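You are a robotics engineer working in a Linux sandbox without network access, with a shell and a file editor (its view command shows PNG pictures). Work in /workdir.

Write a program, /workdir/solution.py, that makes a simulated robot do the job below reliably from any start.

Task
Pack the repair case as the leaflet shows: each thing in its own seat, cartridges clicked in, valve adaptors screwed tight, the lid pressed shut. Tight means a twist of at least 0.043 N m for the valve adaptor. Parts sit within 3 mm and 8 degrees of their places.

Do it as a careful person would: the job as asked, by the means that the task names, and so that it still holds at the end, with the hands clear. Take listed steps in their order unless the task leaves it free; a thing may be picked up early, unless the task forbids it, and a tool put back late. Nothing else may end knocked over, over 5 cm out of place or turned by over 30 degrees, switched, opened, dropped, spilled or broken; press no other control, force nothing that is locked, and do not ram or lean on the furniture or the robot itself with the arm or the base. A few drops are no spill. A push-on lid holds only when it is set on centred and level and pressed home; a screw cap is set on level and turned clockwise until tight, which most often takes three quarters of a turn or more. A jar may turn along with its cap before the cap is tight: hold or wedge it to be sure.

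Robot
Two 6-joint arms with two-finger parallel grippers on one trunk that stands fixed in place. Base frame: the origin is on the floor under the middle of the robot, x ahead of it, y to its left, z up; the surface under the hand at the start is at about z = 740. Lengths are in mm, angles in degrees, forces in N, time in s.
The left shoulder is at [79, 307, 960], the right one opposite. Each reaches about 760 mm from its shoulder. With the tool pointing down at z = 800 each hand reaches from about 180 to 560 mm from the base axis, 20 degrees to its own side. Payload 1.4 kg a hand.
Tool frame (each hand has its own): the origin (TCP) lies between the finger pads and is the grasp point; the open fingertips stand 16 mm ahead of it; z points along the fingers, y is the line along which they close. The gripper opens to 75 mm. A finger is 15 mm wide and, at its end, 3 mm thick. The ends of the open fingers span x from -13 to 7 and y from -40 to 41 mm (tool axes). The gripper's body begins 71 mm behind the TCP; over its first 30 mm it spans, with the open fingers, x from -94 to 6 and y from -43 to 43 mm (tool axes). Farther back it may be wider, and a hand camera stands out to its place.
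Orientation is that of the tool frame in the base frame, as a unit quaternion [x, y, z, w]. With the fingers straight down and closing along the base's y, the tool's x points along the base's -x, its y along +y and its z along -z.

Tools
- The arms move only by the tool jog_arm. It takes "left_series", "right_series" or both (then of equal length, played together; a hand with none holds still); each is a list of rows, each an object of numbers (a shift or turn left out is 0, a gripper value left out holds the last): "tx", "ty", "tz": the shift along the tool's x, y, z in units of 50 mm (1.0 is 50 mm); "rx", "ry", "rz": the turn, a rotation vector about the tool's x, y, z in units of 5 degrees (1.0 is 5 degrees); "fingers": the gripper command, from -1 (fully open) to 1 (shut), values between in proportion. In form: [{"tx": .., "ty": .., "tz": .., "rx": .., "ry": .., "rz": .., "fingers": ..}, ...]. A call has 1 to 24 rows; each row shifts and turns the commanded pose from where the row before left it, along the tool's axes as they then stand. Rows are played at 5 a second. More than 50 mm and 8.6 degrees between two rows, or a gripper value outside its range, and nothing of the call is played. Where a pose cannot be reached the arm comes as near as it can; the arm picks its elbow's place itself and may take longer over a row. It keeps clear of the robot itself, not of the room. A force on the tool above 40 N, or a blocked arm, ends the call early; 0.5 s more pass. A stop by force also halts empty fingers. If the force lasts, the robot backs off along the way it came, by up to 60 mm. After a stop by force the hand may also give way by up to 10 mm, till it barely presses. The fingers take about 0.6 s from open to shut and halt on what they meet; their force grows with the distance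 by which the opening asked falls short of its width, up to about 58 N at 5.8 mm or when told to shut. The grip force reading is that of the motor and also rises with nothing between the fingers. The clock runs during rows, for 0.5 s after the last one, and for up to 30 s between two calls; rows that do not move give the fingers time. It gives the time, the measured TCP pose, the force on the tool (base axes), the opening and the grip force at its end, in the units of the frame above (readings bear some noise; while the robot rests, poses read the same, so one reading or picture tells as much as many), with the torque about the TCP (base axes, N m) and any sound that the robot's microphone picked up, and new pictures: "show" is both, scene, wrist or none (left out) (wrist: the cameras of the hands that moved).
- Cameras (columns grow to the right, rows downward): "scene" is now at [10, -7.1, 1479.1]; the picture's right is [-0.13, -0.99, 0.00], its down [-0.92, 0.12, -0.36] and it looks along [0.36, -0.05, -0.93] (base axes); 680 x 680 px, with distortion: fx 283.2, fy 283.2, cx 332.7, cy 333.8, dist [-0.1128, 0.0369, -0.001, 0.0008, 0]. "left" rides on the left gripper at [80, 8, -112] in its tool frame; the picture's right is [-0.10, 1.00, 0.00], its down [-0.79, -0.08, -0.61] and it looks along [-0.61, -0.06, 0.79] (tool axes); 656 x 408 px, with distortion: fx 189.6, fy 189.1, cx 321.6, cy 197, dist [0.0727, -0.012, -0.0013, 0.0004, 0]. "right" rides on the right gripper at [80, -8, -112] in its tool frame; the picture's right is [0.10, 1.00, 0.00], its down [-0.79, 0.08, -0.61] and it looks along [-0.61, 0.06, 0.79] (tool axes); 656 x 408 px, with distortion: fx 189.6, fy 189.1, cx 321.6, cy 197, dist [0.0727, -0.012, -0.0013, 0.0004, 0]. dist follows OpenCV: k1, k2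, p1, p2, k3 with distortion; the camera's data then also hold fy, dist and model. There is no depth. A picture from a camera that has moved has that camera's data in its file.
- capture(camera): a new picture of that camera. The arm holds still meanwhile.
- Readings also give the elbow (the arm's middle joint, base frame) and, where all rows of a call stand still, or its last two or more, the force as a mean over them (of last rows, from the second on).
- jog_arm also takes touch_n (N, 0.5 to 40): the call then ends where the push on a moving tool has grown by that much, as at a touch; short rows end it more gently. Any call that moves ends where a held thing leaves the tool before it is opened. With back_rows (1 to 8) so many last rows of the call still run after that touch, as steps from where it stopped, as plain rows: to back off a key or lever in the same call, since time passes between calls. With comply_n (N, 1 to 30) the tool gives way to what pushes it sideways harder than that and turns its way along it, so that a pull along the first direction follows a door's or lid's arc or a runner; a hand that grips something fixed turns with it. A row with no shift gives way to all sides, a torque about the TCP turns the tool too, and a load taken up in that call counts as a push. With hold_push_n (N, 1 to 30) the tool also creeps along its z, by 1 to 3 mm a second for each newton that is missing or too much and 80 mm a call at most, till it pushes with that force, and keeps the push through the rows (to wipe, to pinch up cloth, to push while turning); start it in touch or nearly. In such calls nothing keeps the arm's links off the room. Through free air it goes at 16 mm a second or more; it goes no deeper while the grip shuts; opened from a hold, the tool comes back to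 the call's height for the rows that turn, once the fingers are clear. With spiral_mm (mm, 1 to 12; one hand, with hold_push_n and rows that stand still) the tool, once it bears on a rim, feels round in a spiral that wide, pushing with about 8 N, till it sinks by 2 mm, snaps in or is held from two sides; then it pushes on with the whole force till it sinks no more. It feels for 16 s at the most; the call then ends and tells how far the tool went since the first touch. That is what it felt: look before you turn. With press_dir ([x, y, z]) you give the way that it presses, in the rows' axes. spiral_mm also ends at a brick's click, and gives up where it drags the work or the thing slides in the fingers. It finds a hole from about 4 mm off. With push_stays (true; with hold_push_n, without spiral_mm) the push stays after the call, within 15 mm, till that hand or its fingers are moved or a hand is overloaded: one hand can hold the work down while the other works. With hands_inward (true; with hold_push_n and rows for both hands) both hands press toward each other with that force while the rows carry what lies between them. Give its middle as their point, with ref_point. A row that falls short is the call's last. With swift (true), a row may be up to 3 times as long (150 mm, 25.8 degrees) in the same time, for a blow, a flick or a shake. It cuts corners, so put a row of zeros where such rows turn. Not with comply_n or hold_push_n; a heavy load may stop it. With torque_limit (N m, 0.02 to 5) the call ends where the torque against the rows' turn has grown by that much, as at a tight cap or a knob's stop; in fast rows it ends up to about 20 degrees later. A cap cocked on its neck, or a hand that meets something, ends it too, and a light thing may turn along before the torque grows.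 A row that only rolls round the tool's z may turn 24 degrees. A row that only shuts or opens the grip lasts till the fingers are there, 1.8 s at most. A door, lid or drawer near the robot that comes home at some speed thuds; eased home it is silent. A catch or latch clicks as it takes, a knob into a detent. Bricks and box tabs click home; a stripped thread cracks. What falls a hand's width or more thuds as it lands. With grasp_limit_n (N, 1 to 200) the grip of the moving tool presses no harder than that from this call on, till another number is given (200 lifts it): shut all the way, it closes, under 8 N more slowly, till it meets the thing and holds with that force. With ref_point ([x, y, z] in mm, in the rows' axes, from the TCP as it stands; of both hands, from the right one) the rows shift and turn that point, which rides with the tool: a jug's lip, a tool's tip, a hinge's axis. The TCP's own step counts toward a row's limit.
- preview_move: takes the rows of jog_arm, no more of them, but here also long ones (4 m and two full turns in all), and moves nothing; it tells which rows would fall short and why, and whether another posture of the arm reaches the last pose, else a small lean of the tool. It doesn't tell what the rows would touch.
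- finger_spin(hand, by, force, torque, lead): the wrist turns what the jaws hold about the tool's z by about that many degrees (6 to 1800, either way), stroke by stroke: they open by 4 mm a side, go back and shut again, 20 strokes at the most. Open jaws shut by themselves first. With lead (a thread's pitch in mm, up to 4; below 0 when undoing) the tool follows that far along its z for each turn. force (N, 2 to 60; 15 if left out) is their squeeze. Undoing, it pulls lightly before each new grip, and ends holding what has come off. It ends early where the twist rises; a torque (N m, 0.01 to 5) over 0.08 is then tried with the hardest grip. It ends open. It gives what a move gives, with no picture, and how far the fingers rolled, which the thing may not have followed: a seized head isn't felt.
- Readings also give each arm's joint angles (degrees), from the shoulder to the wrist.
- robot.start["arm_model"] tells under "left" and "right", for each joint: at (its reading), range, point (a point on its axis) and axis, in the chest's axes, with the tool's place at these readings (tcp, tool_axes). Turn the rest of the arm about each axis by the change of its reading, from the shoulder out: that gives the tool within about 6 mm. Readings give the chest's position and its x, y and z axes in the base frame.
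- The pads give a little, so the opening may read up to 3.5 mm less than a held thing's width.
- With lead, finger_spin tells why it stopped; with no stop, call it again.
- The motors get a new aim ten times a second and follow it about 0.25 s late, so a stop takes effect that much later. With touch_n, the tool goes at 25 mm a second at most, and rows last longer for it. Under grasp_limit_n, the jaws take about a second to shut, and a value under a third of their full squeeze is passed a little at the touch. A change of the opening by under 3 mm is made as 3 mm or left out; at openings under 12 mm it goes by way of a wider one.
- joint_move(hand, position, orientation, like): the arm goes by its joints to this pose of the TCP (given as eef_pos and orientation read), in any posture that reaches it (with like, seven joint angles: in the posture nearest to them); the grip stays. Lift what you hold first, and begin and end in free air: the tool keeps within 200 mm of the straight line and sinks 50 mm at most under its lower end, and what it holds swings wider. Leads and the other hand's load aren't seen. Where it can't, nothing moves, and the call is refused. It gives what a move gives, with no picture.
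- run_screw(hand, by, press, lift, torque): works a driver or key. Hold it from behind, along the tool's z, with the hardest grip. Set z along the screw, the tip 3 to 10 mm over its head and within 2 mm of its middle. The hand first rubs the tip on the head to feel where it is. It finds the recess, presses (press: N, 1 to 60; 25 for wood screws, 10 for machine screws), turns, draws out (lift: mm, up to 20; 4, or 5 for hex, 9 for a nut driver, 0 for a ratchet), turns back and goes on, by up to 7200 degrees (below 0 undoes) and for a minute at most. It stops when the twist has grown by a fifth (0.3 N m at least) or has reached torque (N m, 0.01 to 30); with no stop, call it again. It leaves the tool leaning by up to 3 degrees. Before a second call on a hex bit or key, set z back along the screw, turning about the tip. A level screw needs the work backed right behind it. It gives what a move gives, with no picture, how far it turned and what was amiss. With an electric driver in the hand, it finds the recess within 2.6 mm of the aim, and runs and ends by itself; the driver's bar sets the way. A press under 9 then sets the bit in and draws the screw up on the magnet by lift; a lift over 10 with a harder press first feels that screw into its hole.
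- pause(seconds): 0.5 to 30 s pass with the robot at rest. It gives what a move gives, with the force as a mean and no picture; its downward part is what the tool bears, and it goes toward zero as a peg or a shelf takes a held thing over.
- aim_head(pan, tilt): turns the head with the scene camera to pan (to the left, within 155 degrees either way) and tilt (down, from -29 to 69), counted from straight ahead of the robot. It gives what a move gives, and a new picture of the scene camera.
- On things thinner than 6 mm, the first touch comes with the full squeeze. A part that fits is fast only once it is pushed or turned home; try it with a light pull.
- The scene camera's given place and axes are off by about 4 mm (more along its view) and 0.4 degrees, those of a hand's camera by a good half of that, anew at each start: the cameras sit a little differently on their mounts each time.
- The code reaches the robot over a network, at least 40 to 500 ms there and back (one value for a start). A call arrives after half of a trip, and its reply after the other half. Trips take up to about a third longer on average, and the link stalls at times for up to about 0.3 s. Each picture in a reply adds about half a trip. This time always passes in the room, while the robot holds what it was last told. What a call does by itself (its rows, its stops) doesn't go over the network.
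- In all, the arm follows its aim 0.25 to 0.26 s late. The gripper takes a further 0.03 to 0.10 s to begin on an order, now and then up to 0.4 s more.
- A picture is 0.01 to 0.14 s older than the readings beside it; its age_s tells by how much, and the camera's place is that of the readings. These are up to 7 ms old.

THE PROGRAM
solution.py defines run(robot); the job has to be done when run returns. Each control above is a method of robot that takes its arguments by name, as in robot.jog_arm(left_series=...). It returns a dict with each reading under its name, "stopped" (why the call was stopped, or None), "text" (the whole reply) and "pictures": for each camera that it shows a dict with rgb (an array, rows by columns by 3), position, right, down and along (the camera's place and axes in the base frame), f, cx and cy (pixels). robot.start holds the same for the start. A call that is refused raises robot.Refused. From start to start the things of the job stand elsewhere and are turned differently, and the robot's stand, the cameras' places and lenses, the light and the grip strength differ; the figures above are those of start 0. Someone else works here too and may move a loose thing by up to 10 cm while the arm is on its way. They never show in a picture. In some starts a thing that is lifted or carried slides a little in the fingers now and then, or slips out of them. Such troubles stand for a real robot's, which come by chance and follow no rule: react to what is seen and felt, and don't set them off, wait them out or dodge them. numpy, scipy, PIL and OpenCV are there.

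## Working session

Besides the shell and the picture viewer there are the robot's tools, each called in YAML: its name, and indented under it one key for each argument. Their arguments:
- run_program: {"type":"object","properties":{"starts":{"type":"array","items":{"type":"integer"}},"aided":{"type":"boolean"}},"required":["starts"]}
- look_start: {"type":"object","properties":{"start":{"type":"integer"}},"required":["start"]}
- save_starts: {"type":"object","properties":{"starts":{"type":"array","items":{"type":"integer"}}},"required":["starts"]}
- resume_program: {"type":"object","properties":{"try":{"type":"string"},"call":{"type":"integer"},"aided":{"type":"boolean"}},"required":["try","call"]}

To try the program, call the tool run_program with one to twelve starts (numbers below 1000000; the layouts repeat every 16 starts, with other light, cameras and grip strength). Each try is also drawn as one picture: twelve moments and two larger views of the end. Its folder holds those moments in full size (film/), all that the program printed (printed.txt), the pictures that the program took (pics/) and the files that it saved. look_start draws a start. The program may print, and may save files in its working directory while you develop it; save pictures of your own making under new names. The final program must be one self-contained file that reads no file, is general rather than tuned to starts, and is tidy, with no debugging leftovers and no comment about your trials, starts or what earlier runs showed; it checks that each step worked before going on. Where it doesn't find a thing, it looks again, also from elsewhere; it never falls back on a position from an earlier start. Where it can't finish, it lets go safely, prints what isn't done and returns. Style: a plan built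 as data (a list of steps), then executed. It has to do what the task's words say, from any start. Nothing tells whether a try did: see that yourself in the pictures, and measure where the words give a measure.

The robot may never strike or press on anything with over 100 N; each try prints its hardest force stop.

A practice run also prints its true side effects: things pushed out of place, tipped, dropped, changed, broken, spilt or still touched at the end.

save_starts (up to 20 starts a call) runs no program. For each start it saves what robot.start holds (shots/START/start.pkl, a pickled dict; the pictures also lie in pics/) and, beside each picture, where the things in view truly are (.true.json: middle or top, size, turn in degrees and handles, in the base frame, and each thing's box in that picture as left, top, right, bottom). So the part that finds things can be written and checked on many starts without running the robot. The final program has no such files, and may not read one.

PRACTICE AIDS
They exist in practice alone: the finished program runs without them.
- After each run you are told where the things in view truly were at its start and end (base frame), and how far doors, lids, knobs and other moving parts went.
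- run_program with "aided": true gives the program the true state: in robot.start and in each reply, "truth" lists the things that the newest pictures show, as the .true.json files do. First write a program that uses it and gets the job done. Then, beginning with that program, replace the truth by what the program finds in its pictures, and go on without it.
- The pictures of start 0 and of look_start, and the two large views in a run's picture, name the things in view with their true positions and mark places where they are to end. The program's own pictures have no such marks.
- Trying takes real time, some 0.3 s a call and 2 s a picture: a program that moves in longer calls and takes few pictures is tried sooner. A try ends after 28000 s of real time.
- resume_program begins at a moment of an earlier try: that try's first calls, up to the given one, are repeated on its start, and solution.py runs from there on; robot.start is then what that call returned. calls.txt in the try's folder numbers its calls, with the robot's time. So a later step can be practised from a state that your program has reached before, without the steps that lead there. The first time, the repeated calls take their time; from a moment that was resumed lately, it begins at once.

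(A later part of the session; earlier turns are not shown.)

```bash
cd /workdir; cat src/b_mesh.py src/d_cam.py src/e_match.py src/f_case.py
```

```text
# ---------------------------------------------------------------- shapes

class Mesh:
    """Small four-cornered faces, each with its outward normal and its colour."""

    def __init__(self, quads, normals, colours):
        self.quads = np.asarray(quads, float).reshape(-1, 4, 3)
        self.normals = np.asarray(normals, float).reshape(-1, 3)
        self.colours = np.broadcast_to(np.asarray(colours, float), self.normals.shape)

    def moved(self, frame):
        return Mesh(carry(frame, self.quads), self.normals @ frame[:3, :3].T, self.colours)

    def only(self, kept):
        return Mesh(self.quads[kept], self.normals[kept], self.colours[kept])

    def polished(self, gain):
        """The same with its bare metal brighter or darker."""
        metal = (np.ptp(self.colours, axis=1) < 6) & (self.colours.min(1) > 90)
        return Mesh(self.quads, self.normals, self.colours * np.where(metal, gain, 1)[:, None])

    def corners(self):
        return self.quads.reshape(-1, 3)


def joined(meshes):
    return Mesh(*(np.concatenate([getattr(mesh, name) for mesh in meshes])
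                  for name in ("quads", "normals", "colours")))


def sheet(corners, behind, colour, step):
    """A four-cornered face that looks away from a point behind it, cut into small ones."""
    a, b, c, d = np.asarray(corners, float)
    u = np.linspace(0, 1, 2 + int(max(norm(b - a), norm(c - d)) / step))[:, None, None]
    v = np.linspace(0, 1, 2 + int(max(norm(d - a), norm(c - b)) / step))[None, :, None]
    net = (a + (b - a) * u) * (1 - v) + (d + (c - d) * u) * v
    quads = np.stack([net[:-1, :-1], net[1:, :-1], net[1:, 1:], net[:-1, 1:]], 2).reshape(-1, 4, 3)
    normal = np.cross(c - a, d - b)
    normal *= np.sign(normal @ (a - behind)) / norm(normal)
    return Mesh(quads, np.tile(normal, (len(quads), 1)), colour)


def loft(sections, colour, step=6.0):
    """A body through rectangles, each given as (z, least x, most x, least y, most y)."""
    rings = np.array([[(x0, y0, z), (x1, y0, z), (x1, y1, z), (x0, y1, z)] for z, x0, x1, y0, y1 in sections], float)
    faces = [sheet(rings[0], rings[1].mean(0), colour, step), sheet(rings[-1], rings[-2].mean(0), colour, step)]
    for (low, high), i in itertools.product(zip(rings, rings[1:]), range(4)):
        faces.append(sheet([low[i - 1], low[i], high[i], high[i - 1]], (low + high).mean(0) / 2, colour, step))
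    return joined(faces)


def box(xs, ys, zs, colour, step=6.0):
    return loft([(z, *xs, *ys) for z in zs], colour, step)


def lathe(outline, sides=20, step=5.0):
    """A body turned about z. The outline runs outward, up and inward as (radius, height, colour)."""
    angles = np.linspace(0, 2 * np.pi, sides + 1)
    spokes = np.stack([np.cos(angles), np.sin(angles), 0 * angles], 1)
    middles = (spokes[1:] + spokes[:-1]) / 2
    rings = []
    for (r0, z0, _), (r1, z1, colour) in zip(outline, outline[1:]):
        length = math.hypot(r1 - r0, z1 - z0)
        normals = (middles * (z1 - z0) + [0, 0, r0 - r1]) / length
        cuts = np.linspace((r0, z0), (r1, z1), 1 + math.ceil(length / step))
        for (ra, za), (rb, zb) in zip(cuts, cuts[1:]):
            a, b = spokes * ra + [0, 0, za], spokes * rb + [0, 0, zb]
            rings.append(Mesh(np.stack([a[:-1], a[1:], b[1:], b[:-1]], 1), normals, colour))
    return joined(rings)


def tube(inner, outer, zs, colour):
    low, high = zs
    outline = [(outer, low), (outer, high), (inner, high)] + [(inner, low)] * (inner > 0)
    return lathe([(r, z, colour) for r, z in outline], sides=max(14, int(outer * 1.6)))


def fence(half_x, half_y, thick, zs, colour):
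    """Four walls round a rectangle."""
    x, y = half_x + thick, half_y + thick
    return joined([box((-x, x), (half_y, y), zs, colour), box((-x, x), (-y, -half_y), zs, colour),
                   box((half_x, x), (-half_y, half_y), zs, colour), box((-x, -half_x), (-half_y, half_y), zs, colour)])


# ---------------------------------------------------------------- pictures

BENCH_COLOUR = np.float32([76, 102, 101])
TONES = np.float32([[0.33, 0.34, 0.33], [0.6, -0.6, 0], [0.3, 0.3, -0.6]])
VIVID_TONES = TONES * np.float32([[1], [3], [3]])


class Picture:
    """A picture with its lens and its camera's pose, with the colour cast taken out by the bench's colour."""

    def __init__(self, data):
        rgb = np.asarray(data["rgb"])[..., :3].astype(np.float32)
        red, green, blue = np.moveaxis(rgb, -1, 0)
        teal = (green > 1.2 * red) & (blue > 1.1 * red) & (blue < 1.25 * green) & (green > 45)
        self.rgb = rgb * (BENCH_COLOUR / np.median(rgb[teal], 0)) if teal.sum() > 500 else rgb
        self.height, self.width = rgb.shape[:2]
        self.matrix = np.array([[data["f"], 0, data["cx"]], [0, data.get("fy", data["f"]), data["cy"]], [0, 0, 1]], float)
        self.dist = np.array(data.get("dist", np.zeros(5)), float)
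        left, _, right = np.linalg.svd(np.array([data["right"], data["down"], data["along"]], float).T)
        self.camera = pose(data["position"], left @ right)
        self.hidden, self.tones = np.zeros((self.height, self.width), bool), TONES

    def pixels(self, points):
        """Where points in the camera's frame show."""
        depth = np.maximum(points[..., 2], 1e-3)
        x, y = points[..., 0] / depth, points[..., 1] / depth
        r2 = np.minimum(x * x + y * y, 4.5)
        k1, k2, p1, p2, k3 = self.dist
        gain = 1 + r2 * (k1 + r2 * (k2 + r2 * k3))
        cross = np.clip(x * y, -2.25, 2.25)
        u = x * gain + 2 * p1 * cross + p2 * (r2 + 2 * np.minimum(x * x, r2))
        v = y * gain + 2 * p2 * cross + p1 * (r2 + 2 * np.minimum(y * y, r2))
        return np.stack([u, v], -1) * np.diag(self.matrix)[:2] + self.matrix[:2, 2]

    def rays(self, pixels):
        """The lines of sight of pixels, in the camera's frame, at depth one."""
        flat = np.asarray(pixels, np.float64).reshape(-1, 1, 2)
        plane = cv2.undistortPointsIter(flat, self.matrix, self.dist, None, None, (1, 12, 0)).reshape(-1, 2)
        return np.column_stack([plane, np.ones(len(plane))])

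    def grid(self):
        return np.mgrid[:self.height, :self.width][::-1].transpose(1, 2, 0)

    def view_of(self, frame):
        return inverse(self.camera) @ frame

    def at_height(self, pixels, z):
        """The points of the base frame at height z that show at pixels."""
        rays = self.rays(pixels) @ self.camera[:3, :3].T
        return self.camera[:3, 3] + rays * ((z - self.camera[2, 3]) / np.minimum(rays[:, 2:], -1e-3))

    def frames(self, points, margin=0):
        """Which points of the base frame lie within the picture."""
        seen = carry(inverse(self.camera), points)
        u, v = np.moveaxis(self.pixels(seen), -1, 0)
        return (np.minimum(u, self.width - 1 - u) > margin) & (np.minimum(v, self.height - 1 - v) > margin) & (seen[..., 2] > 20)

    def shows(self, points, margin=0):
        """Which points of the base frame are in plain view."""
        covered = sample(self.hidden.astype(np.float32), self.pixels(carry(inverse(self.camera), points)))
        return self.frames(points, margin) & (covered < 0.5)

    def without(self, meshes, border=2):
        """The same picture with meshes of the base frame blanked out."""
        other = object.__new__(Picture)
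        vars(other).update(vars(self), hidden=self.hidden.copy())
        for mesh in meshes:
            drawing = draw(self, mesh.moved(inverse(self.camera)), fine=1)
            if drawing is not None:
                other.hidden[drawing.window] |= grown(drawing.cover, border) > 0
        return other


def disc(radius):
    return cv2.getStructuringElement(cv2.MORPH_ELLIPSE, (2 * radius + 1,) * 2)


def grown(image, radius):
    return cv2.dilate(image, disc(radius))


def sample(image, pixels):
    """The image's values at a list or a grid of pixels."""
    grid = np.asarray(pixels, np.float32)
    values = cv2.remap(image, grid if grid.ndim == 3 else grid[None], None, cv2.INTER_LINEAR, borderMode=cv2.BORDER_REPLICATE)
    return values if grid.ndim == 3 else values[0]


def smoothed(image, weight, sigma):
    """The image blurred, with the pixels of zero weight left out."""
    total = cv2.GaussianBlur(weight, (0, 0), sigma)[..., None]
    return cv2.GaussianBlur(image * weight[..., None], (0, 0), sigma) / (total + 1e-6)


@dataclass
class Drawing:
    window: tuple
    colour: np.ndarray
    cover: np.ndarray
    depth: np.ndarray
    glare: np.ndarray = False


def draw(picture, mesh, margin=12, fine=3):
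    """Paint a mesh that is given in the camera's frame, far faces first."""
    centres = mesh.quads.mean(1)
    corners = picture.pixels(mesh.quads)
    size = np.array([picture.width, picture.height])
    seen = ((centres * mesh.normals).sum(1) < 0) & (mesh.quads[..., 2].min(1) > 10)
    seen &= (corners.max(1) > 0).all(1) & (corners.min(1) < size).all(1) & (np.abs(corners).max((1, 2)) < 3000)
    faces = np.flatnonzero(seen)
    if len(faces) == 0:
        return None
    faces = faces[np.argsort(-norm(centres[faces]))]
    low = np.clip(corners[faces].min((0, 1)) - margin, 0, size).astype(int)
    high = np.clip(corners[faces].max((0, 1)) + margin, 0, size).astype(int)
    width, height = high - low
    order = np.zeros((height * fine, width * fine), np.uint16)
    for rank, quad in enumerate(np.rint(((corners[faces] - low + 0.5) * fine - 0.5) * 16).astype(np.int32), 1):
        cv2.fillConvexPoly(order, quad, rank, cv2.LINE_8, 4)
    light = 0.62 + 0.38 * np.clip(mesh.normals[faces] @ picture.camera[2, :3], -0.5, 1)
    palette = np.zeros((len(faces) + 1, 4), np.float32)
    palette[1:, :3], palette[1:, 3] = mesh.colours[faces] * light[:, None], 1
    painted = cv2.resize(palette[order], (width, height), interpolation=cv2.INTER_AREA)
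    nearest = cv2.dilate(order, np.ones((3 * fine, 3 * fine), np.uint8))[fine // 2::fine, fine // 2::fine]
    depth = np.concatenate([[0], centres[faces, 2]]).astype(np.float32)[nearest]
    return Drawing((slice(low[1], high[1]), slice(low[0], high[0])), painted[..., :3], painted[..., 3], depth)


def painter(mesh, backdrop=None, flat=False):
    """A function that paints the mesh, as bright as the real thing, on a backdrop or on the blurred ground round it."""
    def paint(picture, view, margin):
        drawing = draw(picture, mesh.moved(view), margin)
        if drawing is None:
            return None
        real, visible = picture.rgb[drawing.window], ~picture.hidden[drawing.window]
        around = ((grown(drawing.cover, 2) == 0) & visible).astype(np.float32)
        ground = smoothed(real, around + 1e-3, 4)
        if backdrop is not None:
            ground *= backdrop[drawing.window] / (smoothed(backdrop[drawing.window], around + 1e-3, 4) + 1)
        solid = (drawing.cover > 0.9) & visible
        if solid.any() and flat:
            drawing.colour = drawing.cover[..., None] * np.median(real[solid], 0)
        elif solid.any():
            drawing.colour *= np.clip(np.median(real[solid].sum(1) / drawing.colour[solid].sum(1)), 0.45, 1.5)
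        drawing.colour = drawing.colour + (1 - drawing.cover[..., None]) * ground
        drawing.glare = solid & (real.min(2) > np.maximum(1.5 * drawing.colour.min(2) + 25, 1.15 * ground.min(2)))
        return drawing
    return paint


# ---------------------------------------------------------------- matching drawings to pictures

def band(rgb, weight, blur, tones=TONES):
    """The detail of an image at one scale, as brightness and two colour differences, with shade taken out."""
    fine, wide = (smoothed(rgb, weight, sigma) @ tones.T for sigma in (blur, 2.5 * blur + 2))
    return (fine - wide) / (np.maximum(wide[..., :1], 0) + 14)


@dataclass
class Match:
    view: np.ndarray
    score: float = 0.0
    count: int = 0
    information: np.ndarray = field(default_factory=lambda: np.zeros((6, 6)))


def compare(picture, paint, view, blur):
    """The drawn and the real detail round a thing, or None where too little of it shows."""
    drawing = paint(picture, view, int(8 + 4 * blur))
    if drawing is None or min(drawing.cover.shape) < 8:
        return None
    weight = (~picture.hidden[drawing.window]).astype(np.float32)
    want = band(cv2.GaussianBlur(drawing.colour, (0, 0), 0.8), weight, blur, picture.tones)
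    glare = np.asarray(drawing.glare)[..., None]
    real = band(np.where(glare, drawing.colour, picture.rgb[drawing.window]), weight, blur, picture.tones)
    usable = (grown(1 - weight, 1 + int(blur)) == 0) & (grown(drawing.cover, 1 + int(blur)) > 0)
    return (drawing, want, real, usable) if usable.sum() > 25 else None


def slide(picture, paint, view, blur, reach):
    """Turn the line of sight by up to `reach` pixels, to where the drawing fits the picture best."""
    found = compare(picture, paint, view, blur)
    if found is None:
        return view
    drawing, want, _, usable = found
    visible = (~picture.hidden).astype(np.float32)
    whole = band(picture.rgb, visible, blur, picture.tones) * visible[..., None]
    rows, columns = drawing.window
    area = cv2.copyMakeBorder(whole, *[reach] * 4, cv2.BORDER_CONSTANT)
    area = area[rows.start:rows.stop + 2 * reach, columns.start:columns.stop + 2 * reach]
    overlap = cv2.matchTemplate(area, want * usable[..., None], cv2.TM_CCORR)
    energy = cv2.matchTemplate((area ** 2).sum(2), usable.astype(np.float32), cv2.TM_CCORR)
    best = np.array(cv2.minMaxLoc(overlap / np.sqrt(energy + 0.3 * (want[usable] ** 2).sum()))[3]) - reach
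    middle = np.argwhere(usable).mean(0)[::-1] + [columns.start, rows.start]
    before, after = (ray / norm(ray) for ray in picture.rays([middle, middle + best]))
    return pose(turn=cv2.Rodrigues(np.cross(before, after))[0]) @ view


def match(picture, paint, view, spread, blurs, anchor=None):
    """Move a thing's pose in the camera's frame till its drawing lies on the picture.

    `spread` holds how far it may stray from `anchor` in each of its own six freedoms.
    """
    anchor = view if anchor is None else anchor
    prior = np.diag(1 / np.asarray(spread, float) ** 2)
    nudges = [from_six(0.01 * unit) for unit in np.eye(6)]
    result = Match(view)
    for blur in blurs:
        found = compare(picture, paint, view, blur)
        if found is None:
            return Match(view)
        drawing, want, real, usable = found
        slope = np.stack(np.gradient(want, axis=(1, 0)), -1)
        strength = np.sqrt((slope ** 2).sum((2, 3)))
        depth = np.where(drawing.depth > 0, drawing.depth, grown(drawing.depth, 4))
        chosen = np.argwhere(usable & (depth > 0) & (strength > 0.12 * np.percentile(strength[usable], 95)))
        if len(chosen) < 20:
            return Match(view)
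        stride = 1 + len(chosen) // 9000
        rows, columns = chosen[::stride].T
        corner = np.array([drawing.window[1].start, drawing.window[0].start])
        points = carry(inverse(view), picture.rays(np.stack([columns, rows], 1) + corner) * depth[rows, columns, None])
        here = picture.pixels(carry(view, points))
        motion = np.stack([picture.pixels(carry(view @ nudge, points)) - here for nudge in nudges], -1) / 0.01
        jacobian = slope[rows, columns] @ motion
        wanted = want[rows, columns]
        weight = np.ones((len(rows), 1))
        for _ in range(8):
            got = sample(real, picture.pixels(carry(view, points)) - corner)
            gain = math.sqrt((weight * got ** 2).sum() / (weight * wanted ** 2).sum() + 1e-9)
            error = got / gain - wanted
            size = (error ** 2).sum(1, keepdims=True)
            noise = np.median(size) + 1e-5
            weight = 1 / (1 + size / (4 * noise))
            weighted = (jacobian * weight[..., None]).reshape(-1, 6) * stride / (noise * (6 + 8 * blur ** 2))
            information = weighted.T @ jacobian.reshape(-1, 6)
            pull = weighted.T @ error.ravel() + prior @ to_six(inverse(anchor) @ view)
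            view = view @ from_six(-np.linalg.solve(information + prior, pull))
        score = (got * wanted).sum() / math.sqrt((got ** 2).sum() * (wanted ** 2).sum() + 1e-9)
        result = Match(view, float(score), len(chosen), information)
    return result


def measured(picture, mesh, guess, spread, blurs, axes=None, reach=0, backdrop=None):
    """The pose of a mesh that is near a guess, and how well it fits. `spread` counts along `axes`, from its middle."""
    corners = mesh.corners()
    middle = pose(carry(guess, (corners.min(0) + corners.max(0)) / 2), axes)
    paint = painter(mesh.moved(inverse(middle) @ guess), backdrop)
    anchor = picture.view_of(middle)
    found = match(picture, paint, slide(picture, paint, anchor, blurs[0], reach) if reach else anchor, spread, blurs, anchor)
    return picture.camera @ found.view @ inverse(middle) @ guess, found.score


def stands_out(picture, mesh, place, backdrop):
    """Whether a picture is clearly more like a backdrop with a mesh on it than like the backdrop alone."""
    found = compare(picture, painter(mesh, backdrop), picture.view_of(place), 1.6)
    if found is None:
        return False
    drawing, want, real, usable = found
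    bare = band(backdrop[drawing.window], np.float32(~picture.hidden[drawing.window]), 1.6)
    want, bare, real = ((detail[usable] * [1, 2.5, 2.5]).ravel() for detail in (want, bare, real))
    return (want / norm(want) - bare / norm(bare)) @ real > 0.22 * norm(real)


def creases(picture):
    """Where the picture changes from row to row, whatever the colours on either side."""
    detail = band(picture.rgb, np.ones(picture.hidden.shape, np.float32), 0.7)
    strength = cv2.GaussianBlur(norm(np.gradient(detail, axis=0)), (5, 1), 1.2)
    strength = strength / (strength + 0.03)
    return strength - cv2.GaussianBlur(strength, (1, 11), 0, sigmaY=2)


class Imprint:
    """How a held thing looked to the hand's camera, to tell later whether it has shifted in the fingers."""

    def __init__(self, picture, mesh):
        drawing = draw(picture, mesh.moved(inverse(picture.camera)), fine=1)
        area = np.zeros_like(picture.hidden)
        area[drawing.window] = grown(drawing.cover, 2) > 0
        area[:8], area[-8:] = False, False
        self.rows, self.columns = np.nonzero(area & ~picture.hidden)
        self.values = creases(picture)[self.rows, self.columns]

    def likeness(self, picture):
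        """How well it fits a picture when it is shifted by -7 to 7 rows."""
        values = creases(picture)[self.rows + np.arange(-7, 8)[:, None], self.columns]
        return values @ self.values / (norm(values) * norm(self.values) + 1e-9)

    def fits(self, picture, leeway):
        likeness = self.likeness(picture)
        return likeness[7 - leeway:8 + leeway].max() > max(0.1, likeness.max() - 0.12)


# ---------------------------------------------------------------- the case

CASE_HALF = (144.0, 87.0)
FLOOR, WALL_TOP, WALL_THICK = 6.0, 14.4, 2.8
CASE_GREY, BLACK = (130, 130, 130), (42, 42, 42)
LEVER_SEATS = [(-75.9, -1.9), (-75.9, 29.1), (-75.9, 60.0)]
CLIP_XS, CLIP_YS = (24.1, 60.1), (57.3, 19.2)
PAD_SEATS = [(36.1, -49.9), (62.0, -49.9)]
CELL_SEATS = [(117.8, 63.9), (117.8, 37.0)]
STUDS = [(120.6, 7.7), (120.6, -22.9)]
TAPE_SEAT, TIN_SEAT, KEY_SEAT = (-107.8, -50.8), (-51.9, -50.9), (-1.85, -53.8)
HEAD_SEAT, GLUE_SEAT, CHALK_SEAT = (91.9, -20.9), (93.0, -59.9), (123.9, -61.9)


def case_mesh():
    def ring(place, inner, top, thick=2.6):
        return tube(inner, inner + thick, (FLOOR, top), CASE_GREY).moved(shift(*place))

    half_x, half_y = (half - WALL_THICK for half in CASE_HALF)
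    wall = fence(half_x, half_y, WALL_THICK, (1.5, WALL_TOP), CASE_GREY)
    inner = (np.abs(wall.quads[..., :2]).max(1) < [half_x + 0.1, half_y + 0.1]).all(1)
    wall.quads[inner, :, 2] = np.maximum(wall.quads[inner, :, 2], FLOOR)
    clip = joined([box((-3.6, 3.6), ys, (FLOOR, top), BLACK)
                   for ys, top in (((-12.15, 12.15), 7.6), ((12.15, 14.05), 21.6), ((-14.05, -12.15), 21.6))])
    parts = [wall, ring(TAPE_SEAT, 0, 15.6, 10.9), ring(TIN_SEAT, 19.6, 10.5), ring(KEY_SEAT, 0, 19.8, 3.7),
             ring(HEAD_SEAT, 9.7, 13.1), ring(GLUE_SEAT, 10.6, 13.0)]
    parts += [fence(52.7, 8.7, 2.55, (FLOOR, 10.1), CASE_GREY).moved(shift(*seat)) for seat in LEVER_SEATS]
    parts += [fence(6.25, 21.85, 2.55, (FLOOR, 10.5), CASE_GREY).moved(shift(*seat)) for seat in PAD_SEATS]
    parts += [clip.moved(shift(x, y)) for x in CLIP_XS for y in CLIP_YS]
    parts += [ring(seat, 6.75, 15.0) for seat in (*CELL_SEATS, CHALK_SEAT)]
    parts += [ring(seat, 0, 8.5, 5.5) for seat in STUDS]
    parts += [tube(0, 2.35, (8.5, 17.5), (165, 165, 165)).moved(shift(*seat)) for seat in STUDS]
    mesh = joined(parts)
    return mesh.only(mesh.normals[:, 2] > -0.5)


def stamp(heights, mesh, corner, scale=1, base=0.0):
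    """Raise a map of heights to the top of a mesh. Rows run along y and columns along x."""
    tops = mesh.quads[..., 2].max(1) - base
    faces = np.flatnonzero(mesh.normals[:, 2] > 0.05)
    layer = np.zeros_like(heights)
    for face in faces[np.argsort(tops[faces])]:
        outline = np.rint((mesh.quads[face, :, :2] - corner) * scale * 16).astype(np.int32)
        cv2.fillConvexPoly(layer, outline, float(tops[face]), cv2.LINE_8, 4)
    np.maximum(heights, layer, out=heights)


def case_painter(mesh):
    """A function that paints the case on the bench, with its floor darker near the ribs."""
    corner, heights = np.array([-160, -100]), np.zeros((800, 1280), np.float32)
    stamp(heights, mesh, corner, 4, FLOOR)
    shade = np.exp(-0.35 * cv2.GaussianBlur(np.minimum(heights / 4, 1), (0, 0), 12)
                   - 0.55 * cv2.GaussianBlur(np.minimum(heights / 12, 1), (0, 0), 17))
    sight_lines = {}

    def paint(picture, view, margin):
        drawing = draw(picture, mesh.moved(view), margin)
        if drawing is None:
            return None
        lens = picture.matrix.tobytes()
        if lens not in sight_lines:
            sight_lines[lens] = picture.rays(picture.grid()).reshape(picture.rgb.shape).astype(np.float32)
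        eye = inverse(view).astype(np.float32)
        rays = sight_lines[lens][drawing.window] @ eye[:3, :3].T
        depth = (FLOOR - eye[2, 3]) / np.minimum(rays[..., 2], -1e-3)
        spots = eye[:2, 3] + rays[..., :2] * depth[..., None]
        inside = (np.abs(spots) < np.subtract(CASE_HALF, 0.5)).all(2)
        floor = sample(shade, (spots - corner) * 4)[..., None] * np.float32(CASE_GREY)
        ground = np.where(inside[..., None], floor, 0.8 * BENCH_COLOUR)
        drawing.colour = (drawing.colour + (1 - drawing.cover[..., None]) * ground).astype(np.float32)
        visible = inside & ~picture.hidden[drawing.window]
        if visible.any():
            drawing.colour *= np.median(picture.rgb[drawing.window][visible] / drawing.colour[visible], 0)
        drawing.depth = np.where((drawing.depth == 0) & inside, depth, drawing.depth).astype(np.float32)
        drawing.cover = np.maximum(drawing.cover, inside).astype(np.float32)
        return drawing
    return paint


CASE_MESH = case_mesh()
CASE_SHELL = box(*((-half - 2, half + 2) for half in CASE_HALF), (0, WALL_TOP), CASE_GREY, 20)
paint_case = case_painter(CASE_MESH)
```

```bash
cd /workdir; cat src/g_parts.py src/g_search.py src/j_calibrate.py
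```

```text
# ---------------------------------------------------------------- the things to pack

ALONG_X = turn_y(90)
ROUND = tuple(range(0, 360, 15))
LID_TOP, LEVER_TOP = 35.0, 7.0
LID_SHELL = box((-140.5, 140.5), (-83.5, 83.5), (0, LID_TOP), CASE_GREY, 20)


def lever_mesh(colour):
    def bar(*sections):
        return loft([(x, -7, 0, -half, half) for x, half in sections], colour).moved(ALONG_X)

    def ridge(start, end, half, top):
        return loft([(7, start, end, -half, half), (top - 1, start, end, -half, half),
                     (top, start + 0.8, end - 0.8, 0.8 - half, half - 0.8)], colour)

    hole = lathe([(4.7, 7, None), (3.3, 7, colour), (3.3, 0, np.multiply(colour, 0.45))], 12).moved(shift(-41.9))
    return joined([bar((-51.8, 5.8), (-49.2, 7.8), (-45.2, 7.8)), bar((-38.6, 7.8), (45.5, 7.8), (51.8, 4.7)), hole,
                   *(box((-45.2, -38.6), ys, (0, 7), colour) for ys in ((3.3, 7.8), (-7.8, -3.3))),
                   ridge(-29, 29.7, 4.5, 11.7), ridge(45.2, 52, 4.8, 11.7)])


def turned(*outline):
    """A turned body that starts on its axis or at its bore."""
    return lathe([(*outline[0], None), *outline[1:]], sides=max(16, int(1.4 * max(row[0] for row in outline))))


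def part_meshes():
    soot, slate, steel, white = (28, 29, 29), (50, 49, 49), (140, 140, 138), (200, 195, 190)
    brass, dull_brass, amber, rust = (190, 152, 70), (125, 100, 38), (150, 118, 32), (148, 74, 56)
    green, card = (48, 112, 58), (90, 65, 44)
    blocks = [box((x - 5.8, x + 5.8), (-4.6, 4.6), (5.5, 15), rust) for x in (-13.9, 0, 13.9)]
    return {
        "rim tape": turned((12, 0), (20.7, 0, soot), (20.7, 16, soot), (13, 16, slate), (12, 16, (165, 125, 92)), (12, 0, card)),
        "patch tin": turned((0, 0), (18.5, 0, steel), (18.5, 11, (120, 120, 120)), (19.2, 11, green), (19.2, 17, green), (0, 17, green)),
        "spoke key": turned((4.4, 0), (14.7, 0, steel), (14.7, 12, (105, 108, 106)), (4.4, 12, (150, 150, 150)), (4.4, 0, soot)),
        "brake pad": joined([box((-20.8, 20.8), (-5.3, 5.3), (0, 5.5), steel), *blocks]),
        "glue pot": turned((0, 0), (9.7, 0, amber), (9.7, 20, amber), (6.8, 21.6, amber), (6.8, 31, white), (0, 31, white)),
        "chalk": turned((0, 0), (5.7, 0, white), (5.7, 30, white), (0, 30, white)),
        "inflator head": turned((0, 0), (8.5, 0, soot), (8.5, 14, (75, 20, 16)), (10, 14, soot), (10, 21.6, soot), (5, 21.6, slate),
                                (5, 30, (95, 74, 22)), (0, 30, brass)),
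        "lamp cell": turned((0, 0), (5.7, 0, soot), (5.7, 19.5, soot), (5.7, 28.5, dull_brass), (1.9, 28.5, brass), (1.9, 30, white),
                            (0, 30, white)),
        "cartridge": turned((0, -44), (5.5, -42.5, steel), (9.3, -38.5, steel), (10.7, -33, steel), (10.7, -23, steel),
                            (10.7, 9.7, (165, 82, 28)), (10.7, 16, steel), (9, 23, steel), (4, 30, steel), (4, 44, steel),
                            (0, 44, steel)).moved(shift(z=11) @ ALONG_X),
        "valve adaptor": turned((0, 6), (3, 6, soot), (3, 0, (60, 45, 15)), (7.1, 0, dull_brass), (7.1, 11, (160, 128, 50)),
                                (3.4, 11, (160, 128, 50)), (3.4, 20, (160, 128, 50)), (0, 20, brass)),
        "lid": joined([box((-45.4, 45.4), (-7, 7), (15.7, 22.4), BLACK),
                       *(box(xs, (-6.6, 6.6), (0, 15.7), BLACK) for xs in ((-45.4, -34.7), (34.7, 45.4)))]).moved(shift(z=LID_TOP)),
        "green lever": lever_mesh((45, 112, 62)), "yellow lever": lever_mesh((180, 140, 40)), "blue lever": lever_mesh((55, 85, 155)),
    }


@dataclass(eq=False)
class Kind:
    """A sort of thing. Its frame has the origin in the middle of its underside and x along its length.

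    The fingertips end `tips` over its underside, and it sinks by `rim` into its seat. `spins` are the turns
    that leave it the same, and `holds` the places along it, each with a turn, where the fingers may take it. A long
    thing enters its seat with a `lean`, lengthwise and crosswise, and with its low corner a `margin` away from the walls.
    """
    name: str
    width: float
    tips: float
    rim: float
    seats: list
    spins: tuple = ROUND
    holds: tuple = ((0, 0),)
    grip: float = 40.0
    topples: bool = False
    ribbed: bool = False
    ledge: float = 0.0
    weight: float = 0.0
    lean: tuple = (0, 0)
    margin: float = 0.0
    clear: tuple = ()

    def __post_init__(self):
        self.mesh = MESHES[self.name]
        self.bulk = joined([self.mesh, *self.clear])
        self.outline = np.unique(self.bulk.corners().round(1), axis=0)
        self.underside = self.outline[self.outline[:, 2] < self.outline[:, 2].min() + 0.5]
        self.centre = (self.mesh.corners().min(0) + self.mesh.corners().max(0)) / 2
        self.middle = (self.outline.min(0) + self.outline.max(0)) / 2
        self.size, self.span = np.ptp(self.outline, axis=0), np.ptp(self.mesh.corners(), axis=0).max()

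    def width_for(self, grasp):
        """How wide it is between the fingers of tool poses in its own frame."""
        return np.where((np.abs(grasp[..., 0, 1]) > 0.7) & (self.spins != ROUND), self.size[0], self.width)

    def rests(self):
        """The ways it can rest on the bench."""
        return [np.eye(4)] + [shift(-self.centre[2], 0, self.size[0] / 2 + 0.2) @ ALONG_X] * self.topples


def seats_at(places, z=FLOOR, yaw=0):
    return [shift(x, y, z) @ turn_z(yaw) for x, y in places]


def both_ways(*places):
    return tuple(itertools.product(places, (0, 180)))


MESHES = part_meshes()
KINDS = {kind.name: kind for kind in (
    *(Kind(f"{colour} lever", 16, 9.5, 4.1, seats_at([seat]), (0,), both_ways(0, -10, 10, -20, 20),
           ribbed=True, lean=(2.5, 14), margin=2)
      for colour, seat in zip(("green", "yellow", "blue"), LEVER_SEATS)),
    Kind("cartridge", 22, 4.5, 14, seats_at([(42.1, y) for y in CLIP_YS], 7.6), (0,), ((-2.5, 0), (2.5, 180)), 60),
    Kind("spoke key", 30, 4, 13.8, seats_at([KEY_SEAT])),
    Kind("patch tin", 39, 7, 4.5, seats_at([TIN_SEAT])),
    Kind("rim tape", 42, 5, 9.6, seats_at([TAPE_SEAT]), grip=10),
    Kind("brake pad", 11, 6.5, 4.5, seats_at(PAD_SEATS, yaw=90), (0, 180), ((0, 0), (-13, 0), (13, 0), (0, 90)),
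         lean=(5, 15), margin=2),
    Kind("valve adaptor", 15, 3.5, 3.4, seats_at(STUDS, 14.1), topples=True),
    Kind("lamp cell", 12, 12, 9, seats_at(CELL_SEATS), topples=True),
    Kind("inflator head", 21, 10.5, 7.1, seats_at([HEAD_SEAT]), topples=True),
    Kind("chalk", 12, 12, 9, seats_at([CHALK_SEAT]), grip=30, topples=True),
    Kind("glue pot", 20, 10, 7, seats_at([GLUE_SEAT]), grip=30, topples=True),
    Kind("lid", 14, LID_TOP + 0.5, WALL_TOP - FLOOR, seats_at([(0, 0)]), (0, 180), grip=60,
         ledge=LID_TOP, weight=2.2, lean=(2.2, 7), margin=4.5, clear=(LID_SHELL,)),
)}
ADAPTOR, CARTRIDGE, LID = KINDS["valve adaptor"], KINDS["cartridge"], KINDS["lid"]
NECK = CARTRIDGE.mesh.only(CARTRIDGE.mesh.quads[..., 0].min(1) > 33)


@dataclass(eq=False)
class Thing:
    """One of the things. Once it is packed, `seat` is its pose in the case; `turns` counts how far it has been screwed on.
    It is `astray` when it lies loose in the case."""
    kind: Kind
    pose: np.ndarray
    seat: np.ndarray = None
    turns: float = 0.0
    astray: bool = False

    @property
    def mesh(self):
        return self.kind.mesh.moved(self.pose)

    @property
    def bulk(self):
        return self.kind.bulk.moved(self.pose)

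    @property
    def centre(self):
        return carry(self.pose, self.kind.centre)

    @property
    def lying(self):
        return lean_of(self.pose) > 45

    @property
    def round(self):
        """Whether a turn on the bench leaves it the same."""
        return self.kind.spins == ROUND and not self.lying

    def headings(self, step):
        return [0] if self.round else range(0, 180 if len(self.kind.spins) == 2 else 360, step)

    def turned(self, angle):
        return Thing(self.kind, pose(self.centre) @ turn_z(angle) @ pose(-self.centre) @ self.pose)


# ---------------------------------------------------------------- finding things in a picture

STRANGE = 1.35
LIKELY, SURE = 0.68, 0.88
COARSE = 4


def contrast(rgb):
    """How colours differ from the bench's, with hue counting more than brightness."""
    return (np.sqrt(np.maximum(rgb, 0), dtype=np.float32) - np.sqrt(BENCH_COLOUR)) @ (TONES * np.float32([[1], [2], [2]])).T


def evened(picture):
    """The contrast of a picture against the bench, with uneven light taken out."""
    rgb = cv2.GaussianBlur(picture.rgb, (0, 0), 0.5)
    hue = norm(contrast(rgb * BENCH_COLOUR.sum() / (rgb.sum(2, keepdims=True) + 1)))
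    bare = (hue < 1.4) & (rgb[..., 1] > 45)
    for sigma in (40, 14, 9):
        ground = smoothed(rgb, (bare & ~picture.hidden).astype(np.float32) + 1e-4 * (hue < 1.4), sigma)
        result = contrast(rgb * BENCH_COLOUR / np.maximum(ground, 0.4 * BENCH_COLOUR))
        bare = grown((norm(result) > 1.5).astype(np.uint8), 1) == 0
    return result


def unshaded(image, places):
    """A contrast image without the shadow that runs along the robot's deck."""
    strips = np.where(np.abs(places[..., 1]) < 440, places[..., 0] // 3, -1)
    for strip in range(40, 72):
        values = image[strips == strip]
        if len(values) > 30 and norm(np.median(values[:, 1:], axis=0)) < 1.2:
            image[strips == strip] -= np.median(values, axis=0)
    return image


def from_above(picture, image, z=BENCH_Z):
    """An image as a coarse map of the bench, and which of the map's places are within the picture."""
    rows, columns = np.mgrid[:MAP_SHAPE[0]:COARSE, :MAP_SHAPE[1]:COARSE]
    places = np.stack([columns + MAP_CORNER[0], rows + MAP_CORNER[1], np.full(rows.shape, z)], -1)
    return sample(image, picture.pixels(carry(inverse(picture.camera), places))), picture.frames(places)


def find_case(picture, paint):
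    """The pose of the case: of the grey oblongs with bench round them, the one that its drawing fits best."""
    colours, shown = from_above(picture, picture.rgb, BENCH_Z + FLOOR)
    hue = (colours[..., 1:].mean(2) - colours[..., 0]) / (colours.mean(2) + 10)
    grey = np.where(shown, np.clip(1 - np.abs(hue) / 0.13, -1, 1) * np.clip(colours.mean(2) / 90, 0, 1), 0).astype(np.float32)
    grey[shown & (colours.min(2) > 170)] = -0.3
    around = np.mgrid[:1, -184:185:COARSE, -184:185:COARSE][::-1, 0].transpose(1, 2, 0)
    candidates = []
    for yaw in range(0, 180, 4):
        outside = (np.abs(carry(turn_z(-yaw), around)[..., :2]) - CASE_HALF).max(2)
        fit = cv2.filter2D(grey, -1, ((outside < 0) - 2.0 * (outside > 4) * (outside < 24)).astype(np.float32))
        _, best, _, place = cv2.minMaxLoc(fit)
        candidates.append((best, yaw, MAP_CORNER + np.multiply(place, COARSE)))
    _, yaw, place = max(candidates, key=lambda candidate: candidate[0])
    found = max((match(picture, paint, picture.view_of(shift(*place, BENCH_Z) @ turn_z(yaw + flip)),
                       [15, 15, 0.1, 0.05, 0.05, 6], (2.5, 1.6, 1.0, 0.7)) for flip in (0, 180)), key=lambda each: each.score)
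    return picture.camera @ found.view if found.score > 0.5 else None


def filled(picture, mesh):
    """The share of a mesh's drawing where the picture does not have the bench's hue in place of the mesh's own."""
    def teal(rgb):
        return np.clip((rgb[..., 1] - rgb[..., 0]) / (rgb[..., 1] + 10) / 0.23, 0, 1)

    drawing = draw(picture, mesh.moved(inverse(picture.camera)))
    if drawing is None:
        return 0.5
    cover = drawing.cover * ~picture.hidden[drawing.window]
    bare = np.maximum(teal(picture.rgb[drawing.window]) - teal(drawing.colour), 0)
    return 1 - ((cover * bare).sum() + 2) / (cover.sum() + 4)


def looks_of(kind):
    """The ways a kind may look: steel shines or not, and the tin's label points anywhere."""
    if kind.name == "patch tin":
        label = box((-17, 17), (-5, 5), (17, 19), (205, 210, 195))
        return [joined([kind.mesh, label.moved(turn_z(yaw))]) for yaw in range(0, 180, 30)]
    return [kind.mesh.polished(gain) for gain in {"spoke key": (0.7, 1, 1.45), "cartridge": (0.7, 1.2)}.get(kind.name, (1,))]


@dataclass
class Find:
    """A guess at what a patch of a picture shows: how much of its contrast that explains, and how alike the two are."""
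    thing: Thing
    look: Mesh
    gain: float = 0.0
    likeness: float = 0.0


class Search:
    """Explains the patches of a picture that differ from the bench by things, the plainest first."""
    ground, level = BENCH_COLOUR, BENCH_Z

    def __init__(self, picture, known, beyond=False):
        places = picture.at_height(picture.grid(), BENCH_Z)[:, :2].reshape(picture.height, picture.width, 2)
        self.picture, self.contrast = picture.without(known, 1), unshaded(evened(picture), places)
        deck = picture.without([DECK.moved(shift(-6))]).hidden & ~picture.hidden
        strange, shown = from_above(picture, norm(self.contrast) * ~self.picture.hidden + 9 * deck)
        strange = ((strange > STRANGE) | ~shown).astype(np.uint8)
        lumps, cores = (cv2.morphologyEx(strange, cv2.MORPH_OPEN, disc(radius)) for radius in (3, 10))
        labels = cv2.connectedComponents(lumps)[1]
        self.bulky = grown((np.isin(labels, labels[cores > 0]) * lumps), 1) > 0
        labels = cv2.connectedComponents(np.uint8(~self.bulky), connectivity=4)[1]
        self.top = (labels == np.bincount(labels[~self.bulky], minlength=1).argmax()) & ~(self.bulky | beyond)
        whole_top = cv2.morphologyEx(np.uint8(self.top), cv2.MORPH_CLOSE, disc(16)) & ~(beyond | (cores > 0))
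        self.on_top = sample(np.pad(whole_top, 1).astype(np.float32), (places - MAP_CORNER) / COARSE + 1) > 0.5

    def patches(self):
        """The pixels of each patch that is not explained yet."""
        strong = (norm(self.contrast) > STRANGE) & self.on_top & ~self.picture.hidden
        count, labels, boxes, _ = cv2.connectedComponentsWithStats(grown(strong.astype(np.uint8), 1))
        for label in range(1, count):
            left, top, width, height = boxes[label, :4]
            window = np.s_[top:top + height, left:left + width]
            pixels = np.argwhere((labels[window] == label) & strong[window])[:, ::-1] + [left, top]
            if len(pixels) > 7:
                yield pixels

    def fit(self, thing, look, reach):
        """Draw a thing, and slide the drawing by up to `reach` pixels to where it explains most."""
        picture = self.picture
        drawing = draw(picture, look.moved(picture.view_of(thing.pose)), 3, 2)
        if drawing is None or drawing.cover.sum() < 4:
            return Find(thing, look)
        want = contrast(cv2.GaussianBlur(drawing.colour + (1 - drawing.cover[..., None]) * self.ground, (0, 0), 0.9))
        want -= contrast(self.ground)
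        rows, columns = (np.arange(span.start - reach, span.stop + reach) for span in drawing.window)
        inside = ((rows >= 0) & (rows < picture.height))[:, None] & (columns >= 0) & (columns < picture.width)
        area = np.ix_(np.clip(rows, 0, picture.height - 1), np.clip(columns, 0, picture.width - 1))
        visible = ~picture.hidden[area] & inside
        real, weight = self.contrast[area] * visible[..., None], (visible & self.on_top[area]).astype(np.float32)
        overlap = cv2.matchTemplate(real * weight[..., None], want, cv2.TM_CCORR)
        energy = cv2.matchTemplate(weight, (want ** 2).sum(2), cv2.TM_CCORR)
        energy = np.maximum(energy, 0.6 * (want ** 2).sum())
        scale = np.clip(overlap / energy, 0.7, 1.2)
        _, gain, _, (column, row) = cv2.minMaxLoc(scale * (2 * overlap - scale * energy))
        near = (real * (0.4 + 0.6 * weight[..., None]))[row:row + want.shape[0], column:column + want.shape[1]][grown(drawing.cover, 2) > 0]
        pixel = picture.pixels(carry(inverse(picture.camera), thing.centre)) + [column - reach, row - reach]
        moved = pose(picture.at_height(pixel, thing.centre[2])[0] - thing.centre) @ thing.pose
        return Find(Thing(thing.kind, moved), look, gain, overlap[row, column] / math.sqrt(energy[row, column] * (near ** 2).sum() + 1e-6))

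    def best_fit(self, kind, pixels):
        """The way a kind has to lie to explain a patch best."""
        def best(thing, turns, looks, reach):
            return max((self.fit(thing.turned(turn), look, reach) for turn in turns for look in looks), key=lambda find: find.gain)

        finds = []
        for rest in kind.rests():
            centre = carry(rest, kind.centre)
            thing = Thing(kind, pose(self.picture.at_height(np.median(pixels, 0), self.level + centre[2])[0] - centre) @ rest)
            find = best(thing, thing.headings(15 if kind.size[0] > 60 else 30), looks_of(kind), 2 + int(np.ptp(pixels, axis=0).max() / 2))
            for turns in [(0,)] if thing.round else [(0, -7, 7, 180), (0, -3, 3)]:
                find = best(find.thing, turns, [find.look], 3)
            finds.append(find)
        return max(finds, key=lambda find: find.gain)

    def pass_over(self, things):
        """Blank out known things where they show, which may be a little off where they are thought."""
        shown = [self.fit(thing, thing.kind.mesh, 10).thing for thing in things if self.picture.frames(thing.centre, -20)]
        self.picture = self.picture.without([thing.mesh for thing in shown], 4)
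        return self

    def right_way_round(self, thing):
        """A long thing as it is or end for end, whichever fits the picture better."""
        return max(thing, thing.turned(180), key=lambda way: measured(
            self.picture, way.kind.mesh, way.pose, [4, 4, 0.1, 0.05, 0.05, 4], (1.6, 1.0, 0.7))[1])

    def things(self, wanted, middle=(0, 0), radius=np.inf):
        """Find as many as show of a list of kinds, at the patches that come within a radius of a place."""
        wanted, fits, found = list(wanted), {}, []
        while True:
            choices = []
            for pixels, kind in itertools.product(self.patches(), dict.fromkeys(wanted)):
                key, places = (pixels.tobytes(), kind), self.picture.at_height(pixels[::1 + len(pixels) // 100], BENCH_Z + 8)[:, :2]
                if key not in fits and norm(places - middle[:2]).min() < radius:
                    if 0.3 * kind.span < np.ptp(places, axis=0).max() < 300:
                        fits[key] = self.best_fit(kind, pixels)
                if key in fits and fits[key].likeness > LIKELY:
                    choices.append(((fits[key].likeness > SURE, fits[key].gain * fits[key].likeness ** 2), key))
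            if not choices:
                return found
            find = fits.pop(max(choices, key=lambda choice: choice[0])[1])
            mark("find", kind=find.thing.kind.name, likeness=find.likeness, place=find.thing.centre)
            find.thing = self.right_way_round(find.thing) if len(find.thing.kind.spins) == 1 else find.thing
            found.append(find)
            wanted.remove(find.thing.kind)
            self.picture = self.picture.without([find.thing.mesh])
            fits = {key: other for key, other in fits.items() if norm(other.thing.centre - find.thing.centre) > 70}


class CaseSearch(Search):
    """Explains what differs in the case from a backdrop that shows it with the packed things."""
    ground, level = np.float32(CASE_GREY), BENCH_Z + 10

    def __init__(self, picture, backdrop, case):
        places = carry(inverse(case), picture.at_height(picture.grid(), self.level))[:, :2]
        self.picture, self.on_top = picture, (np.abs(places) < np.add(CASE_HALF, 12)).all(1).reshape(picture.hidden.shape)
        weight = np.float32(self.on_top & ~picture.hidden)
        light = (smoothed(picture.rgb, weight, 30).sum(2) + 1) / (smoothed(backdrop, weight, 30).sum(2) + 1)
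        self.contrast = contrast(picture.rgb / light[..., None]) - contrast(cv2.GaussianBlur(backdrop, (0, 0), 0.8))

    def stray(self, kind):
        """The likeliest way for a thing to lie loose in the case."""
        pixels = np.argwhere(self.on_top)[:, ::-1]
        tiles = np.unique(pixels // 70, axis=0, return_inverse=True)[1].ravel()
        find = max((self.best_fit(kind, pixels[tiles == tile]) for tile in np.unique(tiles)), key=lambda find: find.gain * find.likeness ** 2)
        find.thing.astray = True
        return find


# ---------------------------------------------------------------- where the hands truly are

def find_mount(arm):
    """Correct the place of the hand's camera by where it sees the open fingers."""
    picture = arm.look(with_fingers=True)
    picture.hidden[238:] = True
    found = match(picture, painter(fingers_mesh(arm.opening), flat=True), inverse(arm.mount),
                  [4, 4, 4, 0.01, 0.01, 0.01], (2.5, 1.5, 1.0, 0.7))
    return inverse(found.view) if found.score > 0.6 else arm.mount


def viewpoints(arm, target, terrain, count):
    """Tool poses that look at a point from postures as unlike as can be."""
    yaw, tilt, roll, aside, distance = np.array(list(itertools.product(
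        range(-135, 136, 15), (-25, -10, 5, 20, 35), (-25, 0, 25), (-22, 0, 22), (240, 300, 380)))).T
    turns = turn_z(yaw) @ turn_y(-tilt) @ turn_x(roll) @ DOWN
    eyes = turns @ arm.mount @ turn_x(10) @ turn_y(aside) @ shift(z=distance)
    tools = pose(target - eyes[:, :3, 3]) @ turns
    joints = arm.solve(tools)
    fit = (joint_room(joints) > 8) & (-eyes[:, 2, 2] > 0.6) & (tools[:, 0, 3] > 260) & (tools[:, 2, 3] < 1020)
    fit[fit] = terrain.room(carry(tools[fit], np.vstack([BODY_SPOTS, finger_spots(FULL_OPENING)]))) > 50
    if not fit.any():
        return []
    tools, joints, cost = tools[fit], joints[fit], (np.abs(aside) + np.abs(roll) + np.abs(distance - 300) / 4)[fit]
    chosen = [np.argmin(cost + np.abs(joints[:, 5]) / 2)]
    while len(chosen) < count:
        apart = norm((joints[:, None] - joints[chosen]) * [1, 1, 1, 1, 1.3, 0.5]).min(1)
        chosen.append(np.argmax(apart - 0.3 * cost))
    return list(tools[chosen])


def fit_play(arm, sightings):
    """The play of the joints, from views of one thing at nearly one posture, reached from either side."""
    def misses(play):
        places = np.array([arm.tool_at(angles - way * play / 2) @ arm.mount @ view for angles, way, view in sightings])
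        apart = to_six(inverse(places[:-1]) @ places[1:]) / [0.15, 0.15, 0.15, 0.04, 0.04, 0.04]
        return np.append(apart, (play - USUAL_PLAY) / (0.8 * USUAL_PLAY + 0.001))

    return np.clip(least_squares(misses, USUAL_PLAY, loss="soft_l1").x, 0, 0.8) * (USUAL_PLAY > 0)


def fit_arms(arms, sightings, mounts, case):
    """Give the arms the offsets, chest and camera mounts with which they see the case where the head sees it."""
    def apply(values):
        chest = shift(z=960) @ from_six(values[:6]) @ shift(z=-960)
        for arm, own in zip(arms, values[6:].reshape(2, 12)):
            arm.chest, arm.frame, arm.offsets, arm.mount = chest, chest, own[:6], mounts[arm] @ from_six(own[6:])

    def misses(scaled):
        apply(scaled * spread)
        seen = np.array([arm.tool_at(angles + arm.offsets) @ arm.mount @ view for arm, angles, view in sightings])
        return np.concatenate([(to_six(inverse(case) @ seen) / [1.4, 1.4, 1.0, 0.25, 0.25, 0.3]).ravel(), scaled])

    spread = np.array([6, 7, 3, 1, 1, 1.65] + 2 * ([2.0] * 6 + [0.3, 0.3, 1.0, 0.25, 0.25, 0.25]))
    apply(least_squares(misses, np.zeros(len(spread)), loss="soft_l1", f_scale=2.5).x * spread)
```

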